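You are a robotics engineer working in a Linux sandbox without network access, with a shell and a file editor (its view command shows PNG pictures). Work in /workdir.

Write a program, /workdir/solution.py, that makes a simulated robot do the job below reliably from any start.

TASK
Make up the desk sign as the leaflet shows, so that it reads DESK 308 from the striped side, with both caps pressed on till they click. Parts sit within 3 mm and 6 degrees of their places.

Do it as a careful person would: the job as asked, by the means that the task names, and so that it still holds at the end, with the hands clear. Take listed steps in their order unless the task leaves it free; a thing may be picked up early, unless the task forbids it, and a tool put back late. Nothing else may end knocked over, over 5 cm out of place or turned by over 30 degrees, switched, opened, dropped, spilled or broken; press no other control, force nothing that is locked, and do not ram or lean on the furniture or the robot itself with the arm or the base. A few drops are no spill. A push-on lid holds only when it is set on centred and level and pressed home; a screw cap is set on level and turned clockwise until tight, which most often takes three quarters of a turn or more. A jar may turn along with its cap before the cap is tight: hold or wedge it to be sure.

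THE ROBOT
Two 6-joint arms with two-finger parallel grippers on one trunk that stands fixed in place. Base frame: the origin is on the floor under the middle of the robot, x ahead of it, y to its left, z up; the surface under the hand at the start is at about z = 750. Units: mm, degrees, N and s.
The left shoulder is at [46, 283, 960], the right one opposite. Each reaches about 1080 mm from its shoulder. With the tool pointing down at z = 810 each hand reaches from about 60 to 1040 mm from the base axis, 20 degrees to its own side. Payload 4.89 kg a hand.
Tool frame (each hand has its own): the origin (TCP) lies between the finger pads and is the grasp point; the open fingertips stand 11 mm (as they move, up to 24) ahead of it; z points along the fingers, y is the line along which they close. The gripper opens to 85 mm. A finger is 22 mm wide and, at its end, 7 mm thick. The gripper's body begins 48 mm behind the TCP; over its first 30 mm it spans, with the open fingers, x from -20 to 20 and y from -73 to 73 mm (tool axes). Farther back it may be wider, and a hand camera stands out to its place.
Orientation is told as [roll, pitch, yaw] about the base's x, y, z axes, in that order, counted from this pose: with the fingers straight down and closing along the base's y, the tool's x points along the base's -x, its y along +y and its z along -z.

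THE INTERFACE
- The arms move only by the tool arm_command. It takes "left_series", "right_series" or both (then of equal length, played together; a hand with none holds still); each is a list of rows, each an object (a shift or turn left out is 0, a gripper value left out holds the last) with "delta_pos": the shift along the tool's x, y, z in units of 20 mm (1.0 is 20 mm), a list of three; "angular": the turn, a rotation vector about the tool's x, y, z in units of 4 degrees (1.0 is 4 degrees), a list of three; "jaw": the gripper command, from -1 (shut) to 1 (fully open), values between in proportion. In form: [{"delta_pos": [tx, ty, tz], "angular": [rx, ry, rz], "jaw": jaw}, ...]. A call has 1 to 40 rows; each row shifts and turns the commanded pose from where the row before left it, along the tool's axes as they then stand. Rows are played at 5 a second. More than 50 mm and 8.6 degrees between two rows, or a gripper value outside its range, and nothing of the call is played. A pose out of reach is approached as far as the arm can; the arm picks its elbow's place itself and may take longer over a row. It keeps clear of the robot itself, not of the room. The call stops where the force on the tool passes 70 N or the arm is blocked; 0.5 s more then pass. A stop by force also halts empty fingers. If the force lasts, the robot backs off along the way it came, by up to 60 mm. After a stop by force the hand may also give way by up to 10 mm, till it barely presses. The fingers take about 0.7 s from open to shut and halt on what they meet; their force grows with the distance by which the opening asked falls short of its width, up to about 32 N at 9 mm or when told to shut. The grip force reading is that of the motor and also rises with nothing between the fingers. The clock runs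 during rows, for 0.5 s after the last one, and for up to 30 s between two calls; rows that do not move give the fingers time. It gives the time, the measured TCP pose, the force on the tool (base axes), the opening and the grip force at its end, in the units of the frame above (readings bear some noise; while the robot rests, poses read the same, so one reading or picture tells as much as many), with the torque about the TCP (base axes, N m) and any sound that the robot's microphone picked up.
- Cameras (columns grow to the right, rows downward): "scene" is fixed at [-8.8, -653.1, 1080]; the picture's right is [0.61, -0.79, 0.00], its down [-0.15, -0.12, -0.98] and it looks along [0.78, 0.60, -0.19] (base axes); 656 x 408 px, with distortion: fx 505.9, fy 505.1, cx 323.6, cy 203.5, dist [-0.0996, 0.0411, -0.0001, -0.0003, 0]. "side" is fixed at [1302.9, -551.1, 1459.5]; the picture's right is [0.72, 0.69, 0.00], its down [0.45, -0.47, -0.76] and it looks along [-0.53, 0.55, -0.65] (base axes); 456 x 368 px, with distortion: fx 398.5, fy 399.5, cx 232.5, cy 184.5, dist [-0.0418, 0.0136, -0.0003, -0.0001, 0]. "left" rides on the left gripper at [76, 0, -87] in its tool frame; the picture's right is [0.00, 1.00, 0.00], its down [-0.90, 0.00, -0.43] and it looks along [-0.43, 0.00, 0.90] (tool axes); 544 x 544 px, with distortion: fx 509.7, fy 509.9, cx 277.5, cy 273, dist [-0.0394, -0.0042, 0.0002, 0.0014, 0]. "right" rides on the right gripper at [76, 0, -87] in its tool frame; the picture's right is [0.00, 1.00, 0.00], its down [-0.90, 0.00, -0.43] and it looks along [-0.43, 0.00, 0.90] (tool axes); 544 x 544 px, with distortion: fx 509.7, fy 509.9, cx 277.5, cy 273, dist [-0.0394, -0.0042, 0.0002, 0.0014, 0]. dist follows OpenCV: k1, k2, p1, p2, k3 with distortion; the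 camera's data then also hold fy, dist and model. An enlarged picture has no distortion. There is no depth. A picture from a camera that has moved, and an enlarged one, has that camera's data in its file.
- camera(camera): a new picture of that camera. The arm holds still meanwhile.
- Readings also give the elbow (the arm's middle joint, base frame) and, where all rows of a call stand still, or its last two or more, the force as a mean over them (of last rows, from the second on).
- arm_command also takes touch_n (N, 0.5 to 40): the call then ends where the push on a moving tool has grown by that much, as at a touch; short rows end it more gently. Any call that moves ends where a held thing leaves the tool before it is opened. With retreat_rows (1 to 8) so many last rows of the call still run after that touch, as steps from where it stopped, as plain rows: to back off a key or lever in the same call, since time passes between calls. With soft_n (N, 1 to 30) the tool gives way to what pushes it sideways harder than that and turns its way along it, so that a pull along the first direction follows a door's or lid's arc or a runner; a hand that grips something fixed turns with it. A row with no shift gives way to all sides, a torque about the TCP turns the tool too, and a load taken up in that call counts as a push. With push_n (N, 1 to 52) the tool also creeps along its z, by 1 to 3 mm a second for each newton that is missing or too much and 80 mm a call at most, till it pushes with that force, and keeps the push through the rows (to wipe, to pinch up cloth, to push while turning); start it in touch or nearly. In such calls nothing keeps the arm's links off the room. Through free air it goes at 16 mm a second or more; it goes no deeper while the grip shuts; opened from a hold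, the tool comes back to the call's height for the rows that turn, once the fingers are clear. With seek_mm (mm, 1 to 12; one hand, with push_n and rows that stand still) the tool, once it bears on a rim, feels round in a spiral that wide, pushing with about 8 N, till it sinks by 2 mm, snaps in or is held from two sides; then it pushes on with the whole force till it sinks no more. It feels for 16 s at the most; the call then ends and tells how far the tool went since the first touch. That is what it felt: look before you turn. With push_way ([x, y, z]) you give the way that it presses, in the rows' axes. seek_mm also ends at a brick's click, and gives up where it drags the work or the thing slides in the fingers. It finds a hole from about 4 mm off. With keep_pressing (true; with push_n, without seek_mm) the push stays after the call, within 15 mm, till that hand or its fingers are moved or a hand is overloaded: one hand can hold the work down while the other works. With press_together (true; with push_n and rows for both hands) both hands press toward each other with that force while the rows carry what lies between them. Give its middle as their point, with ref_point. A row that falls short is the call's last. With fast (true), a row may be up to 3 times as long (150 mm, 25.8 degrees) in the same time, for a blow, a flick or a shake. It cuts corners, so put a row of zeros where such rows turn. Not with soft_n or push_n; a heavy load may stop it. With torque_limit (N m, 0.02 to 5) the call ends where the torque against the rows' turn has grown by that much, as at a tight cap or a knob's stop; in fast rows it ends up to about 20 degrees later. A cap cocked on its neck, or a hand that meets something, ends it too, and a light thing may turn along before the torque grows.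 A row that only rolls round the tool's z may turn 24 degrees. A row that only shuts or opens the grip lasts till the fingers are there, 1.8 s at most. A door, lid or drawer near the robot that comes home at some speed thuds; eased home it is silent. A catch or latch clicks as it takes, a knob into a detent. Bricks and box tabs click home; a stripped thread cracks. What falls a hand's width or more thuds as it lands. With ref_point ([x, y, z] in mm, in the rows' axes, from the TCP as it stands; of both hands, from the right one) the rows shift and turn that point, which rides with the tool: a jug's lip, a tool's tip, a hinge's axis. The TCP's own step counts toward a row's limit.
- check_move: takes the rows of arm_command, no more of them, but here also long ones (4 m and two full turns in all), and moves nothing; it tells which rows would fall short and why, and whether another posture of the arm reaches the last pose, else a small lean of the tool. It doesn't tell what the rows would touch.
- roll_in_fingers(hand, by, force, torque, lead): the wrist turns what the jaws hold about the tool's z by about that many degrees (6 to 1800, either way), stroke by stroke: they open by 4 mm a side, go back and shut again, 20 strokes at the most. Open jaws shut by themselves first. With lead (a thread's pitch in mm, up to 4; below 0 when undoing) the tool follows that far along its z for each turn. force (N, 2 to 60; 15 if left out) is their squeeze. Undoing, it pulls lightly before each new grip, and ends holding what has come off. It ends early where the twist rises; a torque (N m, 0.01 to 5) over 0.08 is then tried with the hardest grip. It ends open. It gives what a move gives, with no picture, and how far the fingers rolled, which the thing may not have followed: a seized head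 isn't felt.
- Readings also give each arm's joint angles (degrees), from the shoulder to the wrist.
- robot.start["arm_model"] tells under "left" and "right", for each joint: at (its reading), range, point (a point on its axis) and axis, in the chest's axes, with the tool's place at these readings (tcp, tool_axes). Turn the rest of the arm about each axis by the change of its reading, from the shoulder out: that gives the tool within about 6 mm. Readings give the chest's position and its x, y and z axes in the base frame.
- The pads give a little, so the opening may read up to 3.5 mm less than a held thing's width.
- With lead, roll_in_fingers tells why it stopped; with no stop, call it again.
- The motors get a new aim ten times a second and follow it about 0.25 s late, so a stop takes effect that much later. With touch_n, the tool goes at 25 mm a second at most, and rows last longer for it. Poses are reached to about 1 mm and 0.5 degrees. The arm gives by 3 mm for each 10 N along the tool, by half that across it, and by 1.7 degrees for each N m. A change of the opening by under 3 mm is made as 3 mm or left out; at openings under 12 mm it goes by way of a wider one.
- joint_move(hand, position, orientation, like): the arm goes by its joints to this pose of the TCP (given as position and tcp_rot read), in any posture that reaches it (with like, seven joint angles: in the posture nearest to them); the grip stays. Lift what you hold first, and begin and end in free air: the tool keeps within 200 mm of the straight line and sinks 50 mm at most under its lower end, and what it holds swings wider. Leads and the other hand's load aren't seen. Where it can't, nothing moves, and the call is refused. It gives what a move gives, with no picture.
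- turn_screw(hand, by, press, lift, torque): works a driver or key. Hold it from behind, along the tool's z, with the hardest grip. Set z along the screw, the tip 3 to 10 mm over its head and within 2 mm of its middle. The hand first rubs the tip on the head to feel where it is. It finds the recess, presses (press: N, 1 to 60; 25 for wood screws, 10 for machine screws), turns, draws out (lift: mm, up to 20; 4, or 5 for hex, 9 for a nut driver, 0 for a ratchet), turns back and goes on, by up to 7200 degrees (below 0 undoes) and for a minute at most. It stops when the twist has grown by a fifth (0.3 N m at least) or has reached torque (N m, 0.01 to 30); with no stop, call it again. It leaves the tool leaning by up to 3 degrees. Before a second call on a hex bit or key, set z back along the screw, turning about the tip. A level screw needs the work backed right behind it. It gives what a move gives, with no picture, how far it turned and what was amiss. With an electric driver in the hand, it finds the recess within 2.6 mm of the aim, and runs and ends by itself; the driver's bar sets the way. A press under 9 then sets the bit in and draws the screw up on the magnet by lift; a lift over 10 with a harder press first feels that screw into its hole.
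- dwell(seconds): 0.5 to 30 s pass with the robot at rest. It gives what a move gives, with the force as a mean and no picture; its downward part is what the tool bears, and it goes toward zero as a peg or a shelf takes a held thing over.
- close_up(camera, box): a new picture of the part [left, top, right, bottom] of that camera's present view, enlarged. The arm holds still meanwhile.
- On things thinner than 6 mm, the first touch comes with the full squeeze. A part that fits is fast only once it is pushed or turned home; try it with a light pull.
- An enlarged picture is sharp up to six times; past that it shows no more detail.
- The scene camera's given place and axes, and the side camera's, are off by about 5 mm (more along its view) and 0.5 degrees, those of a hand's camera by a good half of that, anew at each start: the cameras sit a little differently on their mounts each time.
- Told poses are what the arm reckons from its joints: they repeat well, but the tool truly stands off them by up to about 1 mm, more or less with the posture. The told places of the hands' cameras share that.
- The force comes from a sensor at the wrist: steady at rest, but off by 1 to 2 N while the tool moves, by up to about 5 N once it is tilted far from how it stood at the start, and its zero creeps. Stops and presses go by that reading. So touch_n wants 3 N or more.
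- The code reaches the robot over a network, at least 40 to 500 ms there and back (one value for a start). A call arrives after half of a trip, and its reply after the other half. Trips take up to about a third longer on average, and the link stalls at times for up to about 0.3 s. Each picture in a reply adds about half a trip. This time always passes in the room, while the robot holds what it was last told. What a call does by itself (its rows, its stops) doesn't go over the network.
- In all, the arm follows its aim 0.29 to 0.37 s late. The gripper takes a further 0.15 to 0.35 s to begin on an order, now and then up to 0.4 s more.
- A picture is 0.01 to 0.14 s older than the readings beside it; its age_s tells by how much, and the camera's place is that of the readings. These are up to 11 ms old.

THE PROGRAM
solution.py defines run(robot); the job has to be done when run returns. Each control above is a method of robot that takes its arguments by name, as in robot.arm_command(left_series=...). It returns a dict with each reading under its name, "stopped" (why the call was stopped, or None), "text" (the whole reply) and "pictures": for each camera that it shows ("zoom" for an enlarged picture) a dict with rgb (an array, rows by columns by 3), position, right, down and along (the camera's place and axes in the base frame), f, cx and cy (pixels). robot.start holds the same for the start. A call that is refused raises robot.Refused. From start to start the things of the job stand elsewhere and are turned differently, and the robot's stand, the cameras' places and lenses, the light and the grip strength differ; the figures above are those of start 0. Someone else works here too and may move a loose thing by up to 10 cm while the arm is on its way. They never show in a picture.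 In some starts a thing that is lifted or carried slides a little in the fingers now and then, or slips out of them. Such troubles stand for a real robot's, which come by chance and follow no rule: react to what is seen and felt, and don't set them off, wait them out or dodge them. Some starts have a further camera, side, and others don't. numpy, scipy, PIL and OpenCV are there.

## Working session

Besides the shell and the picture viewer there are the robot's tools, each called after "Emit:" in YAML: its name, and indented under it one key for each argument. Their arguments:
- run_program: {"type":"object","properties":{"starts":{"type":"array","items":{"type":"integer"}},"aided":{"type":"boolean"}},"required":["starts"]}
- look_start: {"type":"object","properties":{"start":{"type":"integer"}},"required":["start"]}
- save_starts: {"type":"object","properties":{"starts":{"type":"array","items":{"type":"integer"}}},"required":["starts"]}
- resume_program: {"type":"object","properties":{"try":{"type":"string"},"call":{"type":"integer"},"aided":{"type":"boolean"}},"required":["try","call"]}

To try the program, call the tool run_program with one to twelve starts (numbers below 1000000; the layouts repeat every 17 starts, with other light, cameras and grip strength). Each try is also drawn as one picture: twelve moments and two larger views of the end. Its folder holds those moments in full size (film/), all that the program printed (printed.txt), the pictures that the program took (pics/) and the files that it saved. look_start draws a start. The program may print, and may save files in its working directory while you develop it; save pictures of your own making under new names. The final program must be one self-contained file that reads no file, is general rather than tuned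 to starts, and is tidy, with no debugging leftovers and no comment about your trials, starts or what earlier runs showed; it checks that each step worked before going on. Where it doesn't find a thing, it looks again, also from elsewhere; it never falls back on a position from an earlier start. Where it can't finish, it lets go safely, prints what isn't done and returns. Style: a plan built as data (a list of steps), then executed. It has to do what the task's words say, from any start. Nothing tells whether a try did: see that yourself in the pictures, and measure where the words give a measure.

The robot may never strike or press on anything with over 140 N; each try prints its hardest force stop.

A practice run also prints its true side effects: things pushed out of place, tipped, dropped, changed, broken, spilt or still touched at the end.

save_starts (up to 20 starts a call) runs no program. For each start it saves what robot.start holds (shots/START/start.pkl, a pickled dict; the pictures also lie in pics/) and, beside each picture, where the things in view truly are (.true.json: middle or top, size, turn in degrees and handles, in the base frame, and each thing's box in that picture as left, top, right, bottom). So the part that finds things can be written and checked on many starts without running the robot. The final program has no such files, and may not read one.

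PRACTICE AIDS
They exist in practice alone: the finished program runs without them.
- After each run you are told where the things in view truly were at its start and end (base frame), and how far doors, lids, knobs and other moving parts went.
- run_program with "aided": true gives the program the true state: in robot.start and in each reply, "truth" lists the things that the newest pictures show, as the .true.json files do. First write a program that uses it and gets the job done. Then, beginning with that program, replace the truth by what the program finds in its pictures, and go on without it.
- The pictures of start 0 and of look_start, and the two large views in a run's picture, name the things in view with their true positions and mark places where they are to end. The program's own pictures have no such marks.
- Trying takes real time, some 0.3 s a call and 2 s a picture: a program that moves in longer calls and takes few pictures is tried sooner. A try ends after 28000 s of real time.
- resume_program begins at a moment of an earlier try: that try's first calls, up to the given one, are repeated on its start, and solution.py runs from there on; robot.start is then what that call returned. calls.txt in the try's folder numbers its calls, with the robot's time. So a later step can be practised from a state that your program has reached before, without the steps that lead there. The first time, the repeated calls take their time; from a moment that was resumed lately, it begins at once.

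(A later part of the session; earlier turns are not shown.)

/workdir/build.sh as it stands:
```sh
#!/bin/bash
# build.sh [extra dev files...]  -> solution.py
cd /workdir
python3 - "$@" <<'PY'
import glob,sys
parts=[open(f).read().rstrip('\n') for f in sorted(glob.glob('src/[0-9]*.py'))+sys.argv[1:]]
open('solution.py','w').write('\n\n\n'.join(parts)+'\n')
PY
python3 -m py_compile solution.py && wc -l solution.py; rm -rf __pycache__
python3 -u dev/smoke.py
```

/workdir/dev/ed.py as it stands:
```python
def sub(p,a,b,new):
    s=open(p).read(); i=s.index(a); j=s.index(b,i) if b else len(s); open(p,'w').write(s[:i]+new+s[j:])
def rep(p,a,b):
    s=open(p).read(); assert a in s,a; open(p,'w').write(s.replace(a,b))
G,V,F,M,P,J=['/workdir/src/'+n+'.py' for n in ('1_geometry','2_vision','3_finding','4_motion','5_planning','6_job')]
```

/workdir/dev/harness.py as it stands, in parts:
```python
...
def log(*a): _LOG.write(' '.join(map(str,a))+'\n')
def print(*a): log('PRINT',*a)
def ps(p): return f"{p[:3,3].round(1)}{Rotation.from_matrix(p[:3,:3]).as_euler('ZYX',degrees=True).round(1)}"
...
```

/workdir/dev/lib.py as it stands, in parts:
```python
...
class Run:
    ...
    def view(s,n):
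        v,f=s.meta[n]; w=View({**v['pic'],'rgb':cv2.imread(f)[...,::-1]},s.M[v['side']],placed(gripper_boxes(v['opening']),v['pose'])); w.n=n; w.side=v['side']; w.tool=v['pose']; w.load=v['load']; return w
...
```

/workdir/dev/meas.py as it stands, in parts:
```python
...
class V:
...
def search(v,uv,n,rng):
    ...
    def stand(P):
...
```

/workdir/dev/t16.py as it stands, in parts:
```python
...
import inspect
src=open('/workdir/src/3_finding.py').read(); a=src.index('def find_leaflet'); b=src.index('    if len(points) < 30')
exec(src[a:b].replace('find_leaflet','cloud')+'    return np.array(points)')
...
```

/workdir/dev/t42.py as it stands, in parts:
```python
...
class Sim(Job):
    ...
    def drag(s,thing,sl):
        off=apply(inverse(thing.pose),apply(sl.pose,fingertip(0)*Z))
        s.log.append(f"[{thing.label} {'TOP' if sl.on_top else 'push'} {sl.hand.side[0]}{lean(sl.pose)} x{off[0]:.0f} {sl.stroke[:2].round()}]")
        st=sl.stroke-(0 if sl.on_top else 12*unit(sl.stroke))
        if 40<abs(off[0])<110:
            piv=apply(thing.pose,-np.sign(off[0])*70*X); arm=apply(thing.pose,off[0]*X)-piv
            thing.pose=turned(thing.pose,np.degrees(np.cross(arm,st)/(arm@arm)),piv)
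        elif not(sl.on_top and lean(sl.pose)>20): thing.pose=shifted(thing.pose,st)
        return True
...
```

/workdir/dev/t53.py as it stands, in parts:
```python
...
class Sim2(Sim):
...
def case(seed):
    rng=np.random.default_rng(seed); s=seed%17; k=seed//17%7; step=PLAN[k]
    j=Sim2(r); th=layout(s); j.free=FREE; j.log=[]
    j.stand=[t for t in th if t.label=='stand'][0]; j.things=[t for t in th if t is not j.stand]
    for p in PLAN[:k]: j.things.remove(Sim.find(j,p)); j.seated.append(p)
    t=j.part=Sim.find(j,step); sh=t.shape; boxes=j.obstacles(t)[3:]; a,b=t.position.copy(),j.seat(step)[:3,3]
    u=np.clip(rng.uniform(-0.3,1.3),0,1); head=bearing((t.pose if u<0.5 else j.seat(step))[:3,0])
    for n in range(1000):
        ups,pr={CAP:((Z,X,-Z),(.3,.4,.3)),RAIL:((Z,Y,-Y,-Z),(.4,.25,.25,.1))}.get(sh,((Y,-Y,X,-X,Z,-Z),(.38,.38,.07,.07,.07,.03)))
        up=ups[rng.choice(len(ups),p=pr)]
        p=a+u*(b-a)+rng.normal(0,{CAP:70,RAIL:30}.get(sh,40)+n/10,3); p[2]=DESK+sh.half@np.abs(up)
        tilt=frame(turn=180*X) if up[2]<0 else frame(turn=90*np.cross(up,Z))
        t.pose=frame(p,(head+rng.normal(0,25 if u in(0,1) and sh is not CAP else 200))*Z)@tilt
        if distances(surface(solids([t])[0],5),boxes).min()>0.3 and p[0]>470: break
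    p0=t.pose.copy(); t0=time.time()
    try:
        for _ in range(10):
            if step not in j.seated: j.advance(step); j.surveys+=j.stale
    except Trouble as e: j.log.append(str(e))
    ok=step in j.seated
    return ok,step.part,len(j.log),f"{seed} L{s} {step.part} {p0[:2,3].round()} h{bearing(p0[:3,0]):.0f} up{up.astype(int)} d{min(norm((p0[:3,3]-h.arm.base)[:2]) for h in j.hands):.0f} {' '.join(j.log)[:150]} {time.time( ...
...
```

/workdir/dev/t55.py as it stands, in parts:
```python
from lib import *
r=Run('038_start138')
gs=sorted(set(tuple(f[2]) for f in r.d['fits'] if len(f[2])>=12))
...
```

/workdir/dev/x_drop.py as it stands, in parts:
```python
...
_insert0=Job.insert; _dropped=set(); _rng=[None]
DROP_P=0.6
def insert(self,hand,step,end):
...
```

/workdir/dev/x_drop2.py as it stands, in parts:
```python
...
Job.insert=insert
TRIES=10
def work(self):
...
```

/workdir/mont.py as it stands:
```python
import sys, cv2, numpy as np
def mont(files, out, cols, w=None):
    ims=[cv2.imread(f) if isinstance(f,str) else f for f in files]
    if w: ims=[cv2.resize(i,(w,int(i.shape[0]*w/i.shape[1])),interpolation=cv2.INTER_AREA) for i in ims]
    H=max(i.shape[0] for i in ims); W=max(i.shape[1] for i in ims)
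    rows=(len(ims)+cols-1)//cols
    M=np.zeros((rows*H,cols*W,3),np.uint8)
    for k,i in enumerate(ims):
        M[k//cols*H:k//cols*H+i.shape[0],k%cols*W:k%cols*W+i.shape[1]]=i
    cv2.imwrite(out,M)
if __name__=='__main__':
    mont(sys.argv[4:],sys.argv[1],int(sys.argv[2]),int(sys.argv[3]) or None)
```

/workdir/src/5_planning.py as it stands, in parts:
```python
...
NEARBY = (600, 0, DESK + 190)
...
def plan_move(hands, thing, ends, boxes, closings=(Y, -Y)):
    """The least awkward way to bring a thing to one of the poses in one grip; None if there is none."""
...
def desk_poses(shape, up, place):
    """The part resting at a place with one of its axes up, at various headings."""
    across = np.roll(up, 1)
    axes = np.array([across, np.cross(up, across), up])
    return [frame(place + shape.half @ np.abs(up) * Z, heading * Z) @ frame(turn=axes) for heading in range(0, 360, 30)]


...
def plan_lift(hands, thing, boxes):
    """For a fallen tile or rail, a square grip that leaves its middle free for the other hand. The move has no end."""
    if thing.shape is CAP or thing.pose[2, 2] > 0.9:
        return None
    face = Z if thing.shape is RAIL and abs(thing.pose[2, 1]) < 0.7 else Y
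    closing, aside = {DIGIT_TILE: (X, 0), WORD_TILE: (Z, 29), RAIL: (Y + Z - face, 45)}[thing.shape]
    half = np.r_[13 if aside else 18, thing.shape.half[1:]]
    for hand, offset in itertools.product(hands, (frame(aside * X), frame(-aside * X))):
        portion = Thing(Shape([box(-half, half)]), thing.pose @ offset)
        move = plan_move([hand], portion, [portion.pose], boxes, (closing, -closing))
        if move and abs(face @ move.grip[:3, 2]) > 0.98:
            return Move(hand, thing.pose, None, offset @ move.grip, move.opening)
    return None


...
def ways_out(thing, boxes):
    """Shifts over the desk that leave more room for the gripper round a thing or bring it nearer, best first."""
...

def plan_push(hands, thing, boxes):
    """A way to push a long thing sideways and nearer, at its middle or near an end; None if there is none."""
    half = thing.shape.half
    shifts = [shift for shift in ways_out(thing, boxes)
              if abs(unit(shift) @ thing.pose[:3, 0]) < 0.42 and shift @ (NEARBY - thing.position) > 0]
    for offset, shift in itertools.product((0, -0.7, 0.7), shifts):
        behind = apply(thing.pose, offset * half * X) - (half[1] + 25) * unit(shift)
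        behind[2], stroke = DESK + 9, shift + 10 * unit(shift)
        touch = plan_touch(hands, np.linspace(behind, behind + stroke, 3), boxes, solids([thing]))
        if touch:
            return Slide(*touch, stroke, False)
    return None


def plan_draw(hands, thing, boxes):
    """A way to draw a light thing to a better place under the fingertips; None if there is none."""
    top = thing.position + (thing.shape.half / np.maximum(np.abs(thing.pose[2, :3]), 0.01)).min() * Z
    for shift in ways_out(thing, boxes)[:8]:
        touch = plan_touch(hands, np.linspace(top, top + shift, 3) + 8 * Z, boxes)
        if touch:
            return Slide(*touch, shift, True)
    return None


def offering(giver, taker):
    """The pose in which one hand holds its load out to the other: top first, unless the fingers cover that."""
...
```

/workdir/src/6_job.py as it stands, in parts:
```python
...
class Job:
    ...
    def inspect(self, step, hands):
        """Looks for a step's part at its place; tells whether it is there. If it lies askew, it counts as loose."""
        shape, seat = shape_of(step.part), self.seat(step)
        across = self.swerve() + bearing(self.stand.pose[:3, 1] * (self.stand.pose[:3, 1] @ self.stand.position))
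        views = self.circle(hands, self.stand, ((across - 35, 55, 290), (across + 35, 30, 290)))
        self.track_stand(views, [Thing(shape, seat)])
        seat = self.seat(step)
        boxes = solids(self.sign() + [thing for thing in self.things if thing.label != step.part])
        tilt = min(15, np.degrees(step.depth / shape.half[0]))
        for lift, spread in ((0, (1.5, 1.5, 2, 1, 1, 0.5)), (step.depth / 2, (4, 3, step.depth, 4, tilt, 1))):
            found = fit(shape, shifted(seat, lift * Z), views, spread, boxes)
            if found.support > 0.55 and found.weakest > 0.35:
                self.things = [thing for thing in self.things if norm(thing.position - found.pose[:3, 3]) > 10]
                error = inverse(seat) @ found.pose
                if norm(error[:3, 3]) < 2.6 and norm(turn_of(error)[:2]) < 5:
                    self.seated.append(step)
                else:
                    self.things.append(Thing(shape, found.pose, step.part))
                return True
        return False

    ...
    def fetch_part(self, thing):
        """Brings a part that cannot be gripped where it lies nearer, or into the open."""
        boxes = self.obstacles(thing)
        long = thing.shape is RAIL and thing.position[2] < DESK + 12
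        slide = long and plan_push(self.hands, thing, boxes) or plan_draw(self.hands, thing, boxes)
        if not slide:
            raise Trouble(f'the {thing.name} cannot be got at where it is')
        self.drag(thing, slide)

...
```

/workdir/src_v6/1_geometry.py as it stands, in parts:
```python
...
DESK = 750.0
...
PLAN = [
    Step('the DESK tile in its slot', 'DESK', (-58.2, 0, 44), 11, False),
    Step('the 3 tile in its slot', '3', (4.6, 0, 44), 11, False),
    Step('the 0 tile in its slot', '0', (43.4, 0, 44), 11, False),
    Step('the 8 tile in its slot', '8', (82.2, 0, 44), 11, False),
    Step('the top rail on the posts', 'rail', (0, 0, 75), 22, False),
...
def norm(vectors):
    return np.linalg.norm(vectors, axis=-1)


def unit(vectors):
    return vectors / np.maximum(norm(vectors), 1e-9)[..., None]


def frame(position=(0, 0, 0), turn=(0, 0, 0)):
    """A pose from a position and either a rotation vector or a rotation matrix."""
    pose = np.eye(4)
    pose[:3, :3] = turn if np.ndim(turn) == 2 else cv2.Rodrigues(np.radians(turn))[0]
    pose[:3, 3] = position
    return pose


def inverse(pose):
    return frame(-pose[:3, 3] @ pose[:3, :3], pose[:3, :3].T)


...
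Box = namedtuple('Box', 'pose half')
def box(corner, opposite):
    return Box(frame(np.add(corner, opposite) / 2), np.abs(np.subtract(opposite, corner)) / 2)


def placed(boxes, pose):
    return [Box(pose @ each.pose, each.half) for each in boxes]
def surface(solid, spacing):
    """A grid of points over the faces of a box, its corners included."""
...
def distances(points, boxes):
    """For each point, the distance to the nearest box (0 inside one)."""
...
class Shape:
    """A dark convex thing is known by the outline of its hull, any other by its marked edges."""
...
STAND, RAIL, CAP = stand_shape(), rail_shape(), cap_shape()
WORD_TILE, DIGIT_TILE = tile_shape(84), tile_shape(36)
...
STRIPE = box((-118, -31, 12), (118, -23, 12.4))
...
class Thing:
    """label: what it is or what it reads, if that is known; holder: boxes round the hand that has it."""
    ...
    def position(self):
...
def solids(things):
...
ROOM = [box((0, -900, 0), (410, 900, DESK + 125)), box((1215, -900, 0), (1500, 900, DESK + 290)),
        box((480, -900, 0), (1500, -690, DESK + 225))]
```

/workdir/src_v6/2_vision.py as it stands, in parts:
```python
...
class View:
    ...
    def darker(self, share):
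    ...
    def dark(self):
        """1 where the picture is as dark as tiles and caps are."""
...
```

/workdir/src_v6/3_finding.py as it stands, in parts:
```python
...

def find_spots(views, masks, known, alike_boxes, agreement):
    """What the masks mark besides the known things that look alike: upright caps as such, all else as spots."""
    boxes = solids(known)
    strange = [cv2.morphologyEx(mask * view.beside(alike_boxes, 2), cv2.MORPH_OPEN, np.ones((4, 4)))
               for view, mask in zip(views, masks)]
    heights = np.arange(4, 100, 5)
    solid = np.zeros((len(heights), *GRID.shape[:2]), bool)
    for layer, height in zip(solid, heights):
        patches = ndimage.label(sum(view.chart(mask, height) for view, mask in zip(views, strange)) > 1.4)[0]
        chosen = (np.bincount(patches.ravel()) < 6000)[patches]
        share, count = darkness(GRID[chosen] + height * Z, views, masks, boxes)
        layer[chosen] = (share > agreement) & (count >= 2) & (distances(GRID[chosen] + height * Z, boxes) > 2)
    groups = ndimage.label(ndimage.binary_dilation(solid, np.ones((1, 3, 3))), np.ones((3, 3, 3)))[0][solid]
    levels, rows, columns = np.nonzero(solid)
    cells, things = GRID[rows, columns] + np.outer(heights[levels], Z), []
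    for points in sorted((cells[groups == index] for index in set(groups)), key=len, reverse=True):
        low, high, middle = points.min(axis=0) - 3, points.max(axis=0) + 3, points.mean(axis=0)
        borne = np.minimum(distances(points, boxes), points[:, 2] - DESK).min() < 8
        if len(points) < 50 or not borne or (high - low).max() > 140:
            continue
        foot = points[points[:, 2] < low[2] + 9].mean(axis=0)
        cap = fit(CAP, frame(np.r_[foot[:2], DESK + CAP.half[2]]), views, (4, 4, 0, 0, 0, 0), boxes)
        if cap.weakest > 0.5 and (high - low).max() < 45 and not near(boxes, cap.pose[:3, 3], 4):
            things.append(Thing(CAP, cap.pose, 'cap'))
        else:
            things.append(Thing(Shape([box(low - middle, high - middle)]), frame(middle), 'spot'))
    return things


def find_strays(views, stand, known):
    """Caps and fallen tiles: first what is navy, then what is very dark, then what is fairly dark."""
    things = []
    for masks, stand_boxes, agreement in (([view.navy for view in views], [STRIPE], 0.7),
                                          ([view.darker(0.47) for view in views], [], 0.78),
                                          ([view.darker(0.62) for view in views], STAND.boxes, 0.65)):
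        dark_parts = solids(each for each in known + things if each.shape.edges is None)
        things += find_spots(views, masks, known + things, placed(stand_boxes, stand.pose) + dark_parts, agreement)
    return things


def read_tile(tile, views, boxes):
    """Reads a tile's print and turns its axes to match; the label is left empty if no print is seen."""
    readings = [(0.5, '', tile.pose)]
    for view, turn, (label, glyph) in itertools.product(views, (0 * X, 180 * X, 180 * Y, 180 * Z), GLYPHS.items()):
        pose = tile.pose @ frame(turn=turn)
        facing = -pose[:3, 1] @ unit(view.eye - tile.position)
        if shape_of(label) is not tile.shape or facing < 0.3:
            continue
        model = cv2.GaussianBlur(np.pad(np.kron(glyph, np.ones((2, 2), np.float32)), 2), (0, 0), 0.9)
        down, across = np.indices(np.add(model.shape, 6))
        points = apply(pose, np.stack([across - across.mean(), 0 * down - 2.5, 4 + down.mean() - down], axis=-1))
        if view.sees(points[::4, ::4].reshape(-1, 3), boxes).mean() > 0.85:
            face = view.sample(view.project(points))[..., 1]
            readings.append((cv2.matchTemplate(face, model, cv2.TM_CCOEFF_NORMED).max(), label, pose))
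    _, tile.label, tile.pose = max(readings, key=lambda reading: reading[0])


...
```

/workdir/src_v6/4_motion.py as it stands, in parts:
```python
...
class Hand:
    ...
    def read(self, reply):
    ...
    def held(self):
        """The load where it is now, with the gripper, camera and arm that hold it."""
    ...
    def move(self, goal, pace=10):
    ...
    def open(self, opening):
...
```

View /workdir/pics/m1.png

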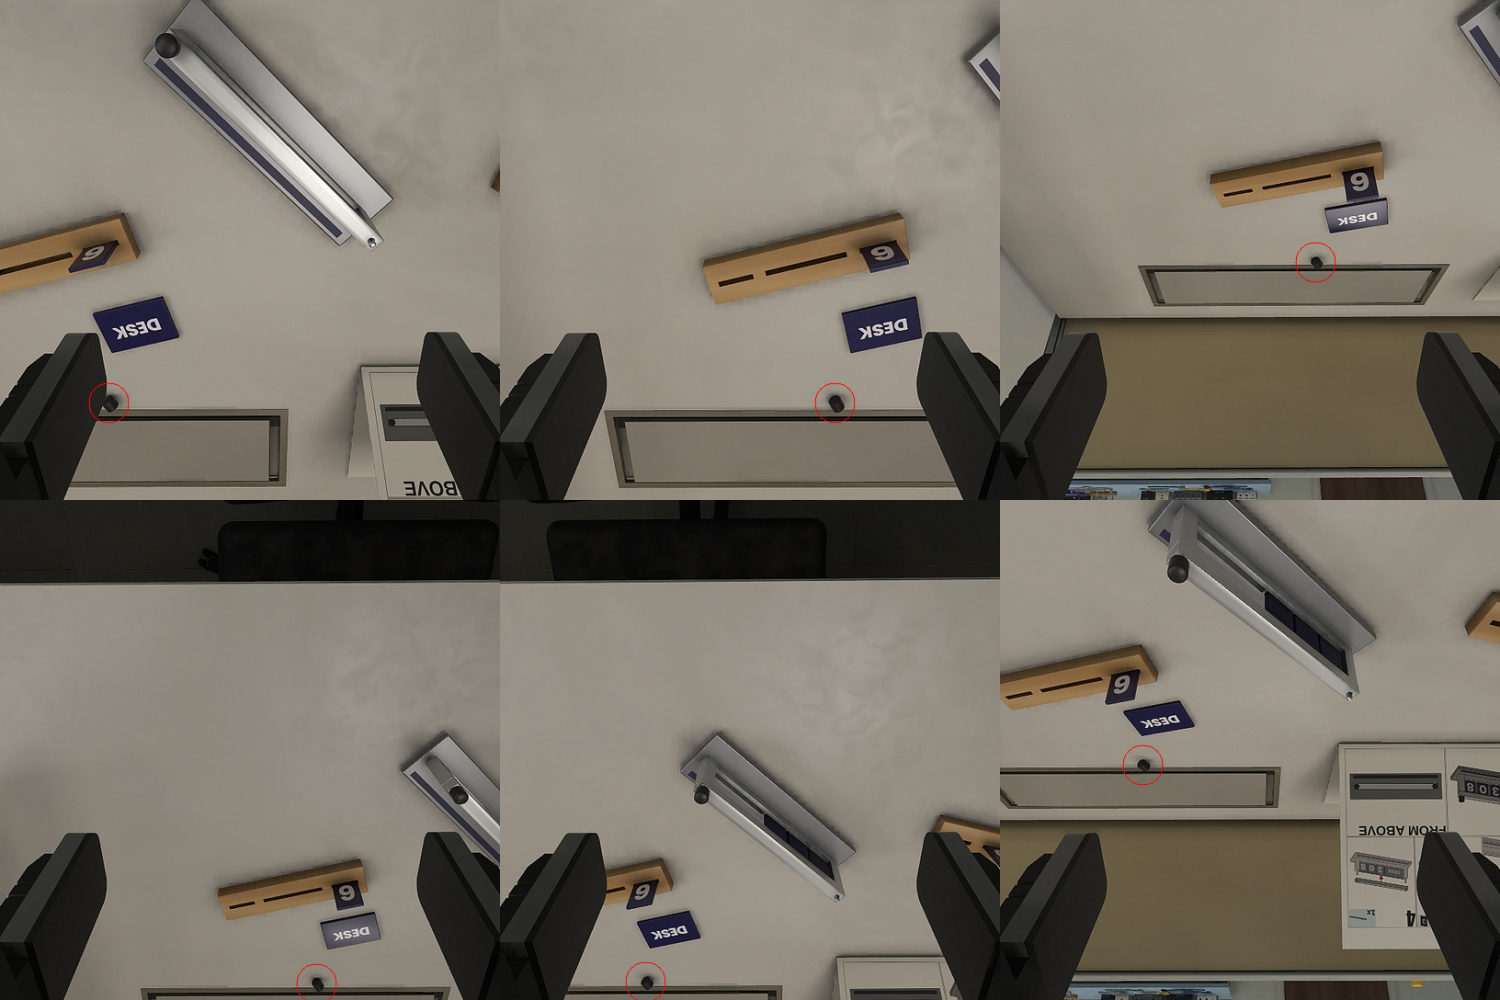

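```bash
cd /workdir/dev && cat mc1.txt | cut -c1-230; cat > t56.py <<'E'
from lib import *
import lib,inspect
src=open('/workdir/src/3_finding.py').read()
src=src[src.index('def find_spots'):src.index('def find_strays')].replace("        if len(points) < 50","        if norm(points-(1109,-270,758)).min()<12: print(len(points),low,high,borne,np.bincount(((points[:,2]-754)/5).astype(int)))\n        if len(points) < 50")
exec(src,lib.__dict__)
r=Run('038_start138')
gs=sorted(set(tuple(f[2]) for f in r.d['fits'] if len(f[2])>=12))
st=Thing(STAND,frame((780,-68,750),46*Z))
for g in gs[-9:-5]:
    vs=[r.view(n) for n in g]; print('--')
    find_strays(vs,st,[st])
E
python t56.py
```

```text
--
1446 [1041. -285.  751.] [1223.  -55.  817.] True [421 368 257 142  90  52  38  26  24  16   4   6   2]
7544 [1033. -289.  751.] [1221.  -45.  822.] True [1392 1312 1184 1040  737  509  382  301  244  200  144   75   22    2]
--
711 [1049. -289.  751.] [1143. -249.  807.] True [119 108 100  84  82  70  60  40  30  16   2]
--
3046 [1047. -553.  751.] [1215. -227.  847.] True [744 630 432 276 196 131 119 108  89  81  59  46  39  32  26  15  12   9   2]
26861 [1005. -561.  751.] [1251.  -45.  852.] True [3054 2958 2825 2584 2246 1997 1784 1537 1310 1091  952  831  623  502  491  471  439  423  386  357]
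--
1004 [1041. -341.  751.] [1143. -139.  812.] True [329 227 120 101  71  43  15  19  30  23  18   8]
29860 [ 965. -561.  751.] [1251.  -79.  852.] True [2777 2621 2562 2453 2387 2176 1829 1692 1603 1394 1327 1252 1175  957  851  807  664  552  422  359]
```

```bash
cd /workdir/dev && cat > e62.py <<'E'
from ed import *
sub(F,"def find_strays(","def read_tile(",'''def find_strays(views, stand, known):
    """Caps and fallen tiles: first what is navy, then what is very dark and stout, very dark, or fairly dark."""
    things, black = [], [view.darker(0.47) for view in views]
    disc = cv2.getStructuringElement(cv2.MORPH_ELLIPSE, (9, 9))
    for masks, stand_boxes, agreement in (([view.navy for view in views], [STRIPE], 0.7),
                                          ([cv2.morphologyEx(mask, cv2.MORPH_OPEN, disc) for mask in black], [], 0.78),
                                          (black, [], 0.78),
                                          ([view.darker(0.62) for view in views], STAND.boxes, 0.65)):
        dark_parts = solids(each for each in known + things if each.shape.edges is None)
        things += find_spots(views, masks, known + things, placed(stand_boxes, stand.pose) + dark_parts, agreement)
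    return things


''')
E
python e62.py; cat > t57.py <<'E'
from lib import *
import time
r=Run('038_start138')
gs=sorted(set(tuple(f[2]) for f in r.d['fits'] if len(f[2])>=12))
st=Thing(STAND,frame((780,-68,750),46*Z))
for g in gs[-9:]:
    vs=[r.view(n) for n in g]; t0=time.process_time()
    th=find_strays(vs,st,[st])
    print([(t.label,t.position.round(),t.shape.half) for t in th if norm(t.position-(1109,-270,758))<60],len(th),round(time.process_time()-t0,1))
E
python t57.py; cat mc1.txt | cut -c1-230
```

```text
[('spot', array([1092., -273.,  772.]), array([37., 10., 28.]))] 20 21.1
[('spot', array([1097., -272.,  770.]), array([41., 17., 28.]))] 22 18.1
[('spot', array([1096., -272.,  770.]), array([36. , 16. , 30.5]))] 22 18.4
[('spot', array([1099., -270.,  767.]), array([39., 14., 28.])), ('spot', array([1135., -322.,  756.]), array([ 8. , 19. ,  5.5])), ('spot', array([1122., -295.,  762.]), array([24. ,  9. , 15.5]))] 27 22.1
[('spot', array([1105., -269.,  762.]), array([26. , 11. , 15.5]))] 23 17.4
[('spot', array([1095., -272.,  771.]), array([36., 14., 28.]))] 22 20.3
[('spot', array([1096., -272.,  770.]), array([43., 17., 28.]))] 18 18.3
[('spot', array([1098., -272.,  768.]), array([33. , 16. , 25.5]))] 26 20.8
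[('spot', array([1095., -272.,  771.]), array([42. , 13. , 30.5]))] 21 21.1
False 123 L4 DESK [987. -43.] h-104 up[1 0 0] d1001 [DESK TOP r30 x50 [ 32. -13.]] [DESK TOP r33 x16 [11. 11.]] [DESK TOP r33 x16 [11. 11.]] [DESK TOP r33 x16 [11. 11.]] [DESK TOP r33 x16 [11. 11.]] [DE 196s
```

```bash
cd /workdir/dev && cat > e63.py <<'E'
from ed import *
rep(F,"""        low, high, middle = points.min(axis=0) - 3, points.max(axis=0) + 3, points.mean(axis=0)
""","""        low, high = points.min(axis=0) - 3, points.max(axis=0) + 3
""")
rep(F,"""        else:
            things.append(Thing(Shape([box(low - middle, high - middle)]), frame(middle), 'spot'))
""","""        else:
            _, level, areas = np.unique(points[:, 2], return_inverse=True, return_counts=True)
            middle = np.average(points, axis=0, weights=areas[level] ** 3.0)
            things.append(Thing(Shape([box(low - middle, high - middle)]), frame(middle), 'spot'))
""")
E
python e63.py; sed -i 's/gs\[-9:\]/gs[-9:-5]/' t57.py; python t57.py; sleep 400; cat mc1.txt | cut -c1-230
```

```text
[('spot', array([1100., -272.,  766.]), array([37., 10., 28.]))] 20 22.6
[('spot', array([1104., -270.,  764.]), array([41., 17., 28.]))] 22 20.4
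[('spot', array([1105., -270.,  763.]), array([36. , 16. , 30.5]))] 22 18.5
[('spot', array([1108., -269.,  760.]), array([39., 14., 28.])), ('spot', array([1137., -322.,  754.]), array([ 8. , 19. ,  5.5])), ('spot', array([1129., -295.,  757.]), array([24. ,  9. , 15.5]))] 27 23.4
False 123 L4 DESK [987. -43.] h-104 up[1 0 0] d1001 [DESK TOP r30 x50 [ 32. -13.]] [DESK TOP r33 x16 [11. 11.]] [DESK TOP r33 x16 [11. 11.]] [DESK TOP r33 x16 [11. 11.]] [DESK TOP r33 x16 [11. 11.]] [DE 196s
False 183 L13 8 [954.   4.] h111 up[-1  0  0] d986 [8 TOP r21 x-26 [ 23. -55.]] [8 TOP r21 x-26 [ 23. -55.]] [8 TOP r21 x-26 [ 23. -55.]] [8 TOP r21 x-26 [ 23. -55.]] [8 TOP r21 x-26 [ 23. -55.]] [8 TO 351s
False 201 L14 rail [928.  24.] h54 up[0 1 0] d955 [rail push l21 x7 [-23.  10.]] [rail TOP r21 x0 [ 42. -42.]] [rail TOP r21 x0 [ 42. -42.]] [rail TOP r21 x0 [ 42. -42.]] [rail TOP r21 x0 [ 42. -42.]] 245s
False 213 L9 cap [1084.  -79.] h-23 up[ 0  0 -1] d1079 [cap TOP r48 x0 [-42. -42.]] [cap TOP r48 x0 [-42. -42.]] [cap TOP r48 x0 [-42. -42.]] [cap TOP r48 x0 [-42. -42.]] [cap TOP r48 x0 [-42. -42.]] [cap  62s
False 240 L2 DESK [ 824. -184.] h-92 up[0 1 0] d800 HO no handover 63s
False 245 L7 DESK [ 962. -154.] h-41 up[ 0 -1  0] d941 HO no handover 55s
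```

```bash
cd /workdir/dev && export OMP_NUM_THREADS=1 OPENBLAS_NUM_THREADS=1; cat > t58.py <<'E'
from t53 import *
import t53
_c=Sim2.carry
def carry(s,move,thing,step):
    print(' grip',move.hand.side,ps(move.grip),move.grip[:3,2])
    return _c(s,move,thing,step)
Sim2.carry=carry
for mx in (710,600):
    lib.MEETING=(mx,0,DESK+190)
    for s in (240,245): print(mx,case(s)[3])
E
python t58.py; cat mc1.txt | tail -n +7 | cut -c1-230
```

```text
 grip right [21.   18.58  0.  ] [ 0.  0. 90.] [ 0. -1.  0.]
710 240 L2 DESK [ 824. -184.] h-92 up[0 1 0] d800 HO no handover 95s
 grip right [-22.42 -20.25   0.  ] [170.   0.  90.] [0.17 0.98 0.  ]
710 245 L7 DESK [ 962. -154.] h-41 up[ 0 -1  0] d941 HO no handover 82s
 grip right [21.   18.58  0.  ] [ 0.  0. 90.] [ 0. -1.  0.]
600 240 L2 DESK [ 824. -184.] h-92 up[0 1 0] d800 HO no handover 146s
 grip right [-22.42 -20.25   0.  ] [170.   0.  90.] [0.17 0.98 0.  ]
600 245 L7 DESK [ 962. -154.] h-41 up[ 0 -1  0] d941 HO no handover 91s
False 247 L9 DESK [984.  57.] h93 up[ 0 -1  0] d993 [DESK TOP l21 x-0 [-60.   0.]] [DESK TOP l21 x-0 [-60.   0.]] [DESK TOP l21 x-0 [-60.   0.]] [DESK TOP l21 x-0 [-60.   0.]] [DESK TOP l21 x-0 [-60.    68s
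False 330 L7 cap [1053.  -32.] h-44 up[ 0  0 -1] d1066 the cap cannot be got at where it is 27s
```

```bash
cd /workdir/dev && pkill -f t53.py; export OMP_NUM_THREADS=1 OPENBLAS_NUM_THREADS=1; cat > t59.py <<'E'
from t42 import *
step=PLAN[0]
for ln in (-10,-5,0,5,10):
    row=[]
    for x in (21,23,25,27,29,33,39):
        ok=0
        for gi,sg in ((0,1),(1,-1)):
            j=Sim(r); giver,taker=j.hands[gi],j.hands[1-gi]
            grip=frame((x,0,0),ln*sg*Z)@frame((0,19*sg,0),90*sg*X)
            giver.load=Thing(WORD_TILE,inverse(grip),'DESK'); giver.opening=56
            giver.pose=offering(giver,taker); t=giver.held()
            m=plan_move([taker],t,desk_poses(WORD_TILE,Z,np.array([560,200*(1 if gi else -1),750.]))[::3],ROOM)
            ok+=bool(m)
        row.append(f"{x}/{grip[0,3]:.0f}:{ok}")
    print(ln,*row,flush=True)
E
time python t59.py
```

```text
-10 21/24:0 23/26:2 25/28:2 27/30:2 29/32:2 33/36:2 39/42:2
-5 21/23:2 23/25:2 25/27:2 27/29:2 29/31:2 33/35:2 39/41:2
0 21/21:0 23/23:0 25/25:0 27/27:2 29/29:2 33/33:2 39/39:2
5 21/19:0 23/21:0 25/23:0 27/25:2 29/27:2 33/31:2 39/37:2
10 21/18:0 23/20:0 25/22:0 27/24:0 29/26:2 33/30:2 39/36:2
real	1m12.716s
user	1m8.686s
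sys	0m4.017s
```

```bash
cd /workdir/dev && cat > e64.py <<'E'
from ed import *
rep(P,"""        if move and abs(face @ move.grip[:3, 2]) > 0.98:
""","""        if move and abs(face @ move.grip[:3, 2]) > 0.98 and abs(offset[0, 3] + move.grip[0, 3]) > aside - 3:
""")
E
python e64.py; cat > t60.py <<'E'
import re,glob,numpy as np
for f in sorted(glob.glob('/workdir/runs/0[23]*_start*/log.txt')):
    L=open(f).read().split('\n'); last={}
    for i,l in enumerate(L):
        if l.startswith('>> drag'):
            blk=[]
            for m in L[i+1:i+40]:
                if m.startswith('<< drag') or 'TROUBLE' in m: break
                blk.append(m)
            p=[k for k,m in enumerate(blk) if 'push_n' in m]
            if not p: continue
            rows=[m for m in blk[:p[0]+1] if m.strip().startswith('#')]
            g=lambda m:[np.array(eval(x)) for x in re.findall(r'\[[^\]]*\]',m)]
            a,b=g(rows[-2]),g(rows[-1]); ln=np.degrees(np.arccos(np.cos(np.radians(b[1][0]))*np.cos(np.radians(b[1][1]))))
            p0=np.array([float(x) for x in re.search(r'\[(.*?)\]',l)[1].split()])
            T=[np.array(eval(re.search(r'\(.*\)',m)[0])) for m in blk[p[0]:] if 'TRUE' in m and {'WORD':'word','DIGIT':'number','RAIL':'rail','CAP':'cap','STAND':'stand'}[re.search(r'<(\w+)',l)[1]] in m]
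            T=[t for t in T if np.linalg.norm(t-p0)<100]
            print(f.split('/')[-2],l[8:70],f'lean {ln:.0f} tip',(b[0]-a[0]).round(),'moved',(T[-1]-p0).round() if T else 0)
E
python t60.py | cut -c1-190
```

```text
022_start30 <RAIL rail [825.2 -31.4 757. ][91.5  0.   0. ]> lean 0 tip [ -0. -30.  -0.] moved [ -0. -30.   0.]
022_start30 <RAIL rail [825.4 -61.2 757. ][91.5 -0.  -0. ]> lean 0 tip [-1. 30. -0.] moved [-1. 28.  0.]
022_start30 <RAIL rail [824.6 -32.9 757. ][91.5  0.   0. ]> lean 0 tip [ -1. -30.  -0.] moved [ -1. -29.   0.]
022_start30 <RAIL rail [824.7 -62.4 757. ][91.3 -0.  -0. ]> lean 0 tip [ 0. 30.  0.] moved 0
022_start30 <RAIL rail [824.2 -33.  757. ][91.3 -0.   3.2]> lean 0 tip [ -1. -30.   0.] moved [ -1. -30.   0.]
022_start31 <DIGIT  [863.3  18.  780.4][ 55.7 -90.    0. ]> lean 9 tip [ 43. -42. -10.] moved [ 32. -16. -21.]
022_start31 <RAIL rail [870.3  12.7 769.1][52.6  0.  -0. ]> lean 9 tip [ 43. -42.  -5.] moved [ 18. -14. -12.]
022_start31 <RAIL rail [887.   -0.9 757. ][53.3 -0.   0. ]> lean 6 tip [ 23. -55.  -0.] moved [ 22. -47.   0.]
022_start35 <RAIL rail [ 475.4 -315.3  757. ][113.   0.   0.]> lean 0 tip [ -0. -29.   0.] moved [  1. -28.   0.]
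022_start35 <RAIL rail [ 475.2 -344.2  757. ][113.   0.   0.]> lean 0 tip [ 12. -27.   0.] moved [ 12. -25.   0.]
022_start35 <RAIL rail [ 486.3 -370.3  757. ][113.   0.  -0.]> lean 0 tip [  0. -30.   0.] moved [  1. -29.   0.]
024_start52 <DIGIT  [ 441.5 -329.6  752.5][-107.8    0.   -90. ]> lean 9 tip [ 23. -56.   0.] moved [ 18. -45.  -0.]
024_start52 <DIGIT  [ 460.4 -374.6  752.5][ 72.  -0. -90.]> lean 6 tip [ 23. -55.  -0.] moved [ 22. -48.  -0.]
026_start62 <WORD DESK [669.7 181.6 761.3][-106.5   -0.2  -69.7]> lean 0 tip [-60.   0. -10.] moved [-9.  1. -1.]
026_start62 <WORD DESK [659.1 182.6 759.7][-106.8   -0.1  -73.1]> lean 0 tip [-59.   0. -10.] moved [-4.  0. -1.]
026_start62 <WORD DESK [653.6 182.5 760.4][-108.4   -1.8  -73.2]> lean 0 tip [-56. -24.  -9.] moved [-15.  -4.  -8.]
026_start62 <WORD DESK [638.4 177.6 752.5][-106.7   -0.   -90. ]> lean 0 tip [-54. -24.   0.] moved [-54. -24.  -0.]
026_start73 <RAIL rail [822.3   5.7 769.1][178.8  -0.    0. ]> lean 0 tip [-23. -55.  -9.] moved [ -6. -20. -11.]
026_start78 <RAIL rail [726.6 125.4 769.1][94.9  0.  -0. ]> lean 0 tip [60.  0. -7.] moved [ 32.   1. -12.]
026_start78 <RAIL rail [758.6 125.3 757. ][93.3  0.  -0. ]> lean 0 tip [60.  0. -0.] moved [50.  5.  0.]
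027_start85 <WORD  [749.9  28.1 759.3][-134.2   -0.6   75.9]> lean 0 tip [  0. -61. -10.] moved [  3. -22.  -7.]
027_start85 <WORD  [753.8   6.7 752.5][-130.7   -0.    90. ]> lean 0 tip [ -1. -60.   0.] moved [ -2. -60.  -0.]
032_start121 <RAIL rail [1016.9  -38.9  757. ][90.3 -0.  -0. ]> lean 33 tip [-55. -23. -14.] moved 0
032_start121 <RAIL rail [1017.   -39.3  757. ][90.2 -0.   0. ]> lean 33 tip [-56. -23. -14.] moved [ 1. -3.  0.]
032_start121 <RAIL rail [1017.8  -41.   757. ][90.3 -0.  -0. ]> lean 33 tip [-60.  -1. -14.] moved 0
032_start121 <RAIL rail [1017.8  -41.1  757. ][90.3 -0.   0. ]> lean 33 tip [-60.  -0. -14.] moved 0
032_start121 <RAIL rail [1018.1  -41.   757. ][90.3 -0.  -0. ]> lean 33 tip [-59.  -0. -13.] moved 0
032_start121 <RAIL rail [1018.2  -41.   757. ][90.3 -0.   0. ]> lean 33 tip [-60.  -0. -14.] moved 0
032_start121 <RAIL rail [1018.6  -41.1  757. ][90.4 -0.   0. ]> lean 33 tip [-61.  -0. -14.] moved 0
037_start130 <DIGIT 8 [781.8 176.2 758.5][ 12.3   2.1 -77.8]>  lean 0 tip [ -0. -59.  -7.] moved [  1. -28.  -6.]
038_start138 <WORD DESK [ 962.9 -309.6  752.5][-74.9   0.  -90. ]>  lean 12 tip [42. 43.  0.] moved [42. 43. -0.]
038_start138 <WORD DESK [1005.2 -266.9  752.5][-75.   0. -90.]>  lean 15 tip [ 0. 33. -0.] moved [ 1. 34. -0.]
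038_start138 <WORD DESK [1005.5 -232.9  752.5][-75.  -0. -90.]>  lean 15 tip [-10.  10.   0.] moved [-10.  10.  -0.]
038_start138 <WORD DESK [ 995.7 -223.4  752.5][-74.9   0.  -90. ]>  lean 15 tip [10. 10. -0.] moved [10. 10. -0.]
038_start138 <WORD DESK [1006.  -213.   752.5][-74.9   0.  -90. ]>  lean 15 tip [-10. -10.   0.] moved [-11. -10.  -0.]
038_start138 <WORD DESK [ 995.2 -223.4  752.5][-74.9  -0.  -90. ]>  lean 15 tip [11. 11. -0.] moved [11. 10. -0.]
038_start138 <WORD DESK [1006.2 -212.8  752.5][-74.8   0.  -90. ]>  lean 15 tip [-10. -11.   0.] moved [-10. -11.  -0.]
038_start138 <WORD DESK [ 996.  -223.8  752.5][-74.9   0.  -90. ]>  lean 15 tip [10. 10. -0.] moved [11. 10. -0.]
038_start138 <WORD DESK [1007.  -214.1  752.5][-74.8   0.  -90. ]>  lean 15 tip [-10. -10.  -0.] moved [-10. -10.  -0.]
038_start138 <RAIL rail [797.4 -84.7 769.1][  46.   -0. -180.]>  lean 0 tip [ 42. -43. -11.] moved [ 23. -23. -12.]
038_start138 <RAIL rail [ 819.4 -108.5  757. ][  41.3    0.  -180. ]>  lean 0 tip [ 56. -23.  -0.] moved [ 53. -22.   0.]
038_start142 <CAP cap [720.3 -84.6 757.8][ 0.4 -0.  -0. ]>  lean 6 tip [ 55. -23. -12.] moved [ 2. -1.  0.]
038_start142 <CAP cap [722.5 -86.8 757.8][ 32.8 -90.    0. ]>  lean 6 tip [ 55. -23. -14.] moved [-18.  24.  82.]
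038_start142 <CAP cap [723.7 -86.6 757.8][ 32.4 -90.   -0. ]>  lean 3 tip [ 55. -23.  -8.] moved [-19.  24.  82.]
```

```bash
cd /workdir/dev && cat > e65.py <<'E'
from ed import *
rep(P,'''def plan_push(hands, thing, boxes):
    """A way to push a long thing sideways and nearer, at its middle or near an end; None if there is none."""
    half = thing.shape.half
    shifts = [shift for shift in ways_out(thing, boxes)
              if abs(unit(shift) @ thing.pose[:3, 0]) < 0.42 and shift @ (NEARBY - thing.position) > 0]
''','''def remoteness(hands, thing, boxes):
    """A function that tells how far a thing still has to go after a shift, round the boxes, to a handy place."""
    shifts = 10 * (np.indices((61, 61, 1)).reshape(3, -1).T - (30, 30, 0))
    places, points = thing.position + shifts, surface(Box(thing.pose, thing.shape.half - 2), 15)
    passable = np.all([distances(point + shifts, boxes) for point in points], axis=0).reshape(61, 61)
    handy = np.any([norm((places - hand.arm.base)[:, :2]) < 880 for hand in hands], axis=0)
    reached, steps = passable & (handy & (distances(places + 30 * Z, boxes) > 70)).reshape(61, 61), 0
    for _ in range(80):
        reached, steps = ndimage.binary_dilation(reached, mask=passable), steps + ~reached
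    return lambda shift: steps.flat[norm(shifts - shift).argmin()]


def plan_push(hands, thing, boxes):
    """A way to push a cap nearer, or a long thing sideways, at its middle or near an end; None if there is none."""
    half = thing.shape.half
    shifts = [shift for shift in ways_out(thing, boxes) if shift @ (NEARBY - thing.position) > 0
              and (thing.shape is CAP or abs(unit(shift) @ thing.pose[:3, 0]) < 0.42)]
''')
rep(P,"    for shift in ways_out(thing, boxes)[:8]:\n","    for shift in sorted(ways_out(thing, boxes), key=remoteness(hands, thing, boxes))[:8]:\n")
rep(J,'''        long = thing.shape is RAIL and thing.position[2] < DESK + 12
        slide = long and plan_push(''','''        narrow = thing.shape in (RAIL, CAP) and thing.position[2] < DESK + 12
        slide = narrow and plan_push(''')
E
python e65.py; sed -i 's/elif not(sl.on_top and lean(sl.pose)>20)/elif not(sl.on_top and (thing.shape is CAP or thing.shape is RAIL and lean(sl.pose)>22))/' t42.py
python - <<'E'
s=open('/workdir/dev/t53.py').read()
s=s.replace("    p0=t.pose.copy()","    if seed==2+119*50: t.pose=frame((963,-309.6,752.5),-75*Z)@frame(turn=-90*X)\n    p0=t.pose.copy()").replace("[:150]","[:260]").replace("range(10):","range(8):")
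open('/workdir/dev/t53.py','w').write(s)
E
export OMP_NUM_THREADS=1 OPENBLAS_NUM_THREADS=1; time timeout 570 python t53.py "[5952,240,245,4,93,247,201,213,123,183]" v
```

```text
True 5952 L2 DESK [ 963. -310.] h-75 up[1 0 0] d910 [DESK TOP r9 x0 [ 42. -42.]] [DESK TOP r9 x0 [ -0. -60.]] [DESK TOP r9 x-0 [ -0. -60.]] r30LAY HO r5 33s
True 240 L2 DESK [ 824. -184.] h-92 up[0 1 0] d800 HO l5 1s
True 245 L7 DESK [ 962. -154.] h-41 up[ 0 -1  0] d941 r15LAY HO r5H r10 7s
False 4 L4 DESK [977.  -4.] h110 up[ 0 -1  0] d1007 [DESK TOP l45 x-0 [ 55. -23.]] [DESK TOP l45 x0 [ -6. -14.]] [DESK TOP l45 x0 [ 0. 15.]] [DESK TOP r33 x0 [ 13. -32.]] [DESK TOP r33 x0 [  6. -14.]] [DESK TOP r33 x0 [ -0. -15.]] [DESK TOP r33 x0 [ 0. 15.]] [DESK TOP r33 x0 [ -0. -15.]] 92s
True 93 L8 cap [983. 104.] h74 up[1 0 0] d975 [cap push l24 x1 [-49.  49.]] [cap push l12 x1 [-23. -10.]] l0LAY l45 20s
True 247 L9 DESK [984.  57.] h93 up[ 0 -1  0] d993 [DESK TOP l21 x-0 [-55.  23.]] HO r5H r5 8s
True 201 L14 rail [928.  24.] h54 up[0 1 0] d955 [rail push l21 x7 [-23.  10.]] [rail TOP l9 x0 [-23. -55.]] [rail push r9 x7 [-23.  10.]] [rail TOP r3 x0 [-23. -55.]] HO l0 102s
False 213 L9 cap [1084.  -79.] h-23 up[ 0  0 -1] d1079 [cap push r48 x13 [ 0. 25.]] [cap push r48 x7 [ 0. 25.]] the cap cannot be got at where it is 191s
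True 123 L4 DESK [987. -43.] h-104 up[1 0 0] d1001 [DESK TOP r24 x50 [ -0. -60.]] [DESK TOP r21 x25 [-23. -55.]] r5LAY l35 39s
True 183 L13 8 [954.   4.] h111 up[-1  0  0] d986 [8 TOP l21 x-26 [ 0. 60.]] [8 TOP l15 x-26 [-23.  55.]] l45H r20 50s
Counter({('DESK', True): 5, ('DESK', False): 1, ('cap', True): 1, ('rail', True): 1, ('cap', False): 1, ('8', True): 1}) moves 4.25
[4, 213]
real	4m51.437s
user	8m39.401s
sys	0m10.876s
```

```bash
cd /workdir/dev && cat > e66.py <<'E'
from ed import *
rep(J,"if norm(error[:3, 3]) < 2.6 and","if norm(error[:3, 3]) < (4 if step.clicks else 2.6) and")
E
python e66.py; cd ..; sed -e 's/DROP_P=0.6/DROP_P=0.7/; s/TRIES=10/TRIES=9/' dev/x_drop.py > dev/x_drop2.py; ./build.sh dev/x_drop2.py dev/harness.py
```

```text
2063 solution.py
smoke ok
```

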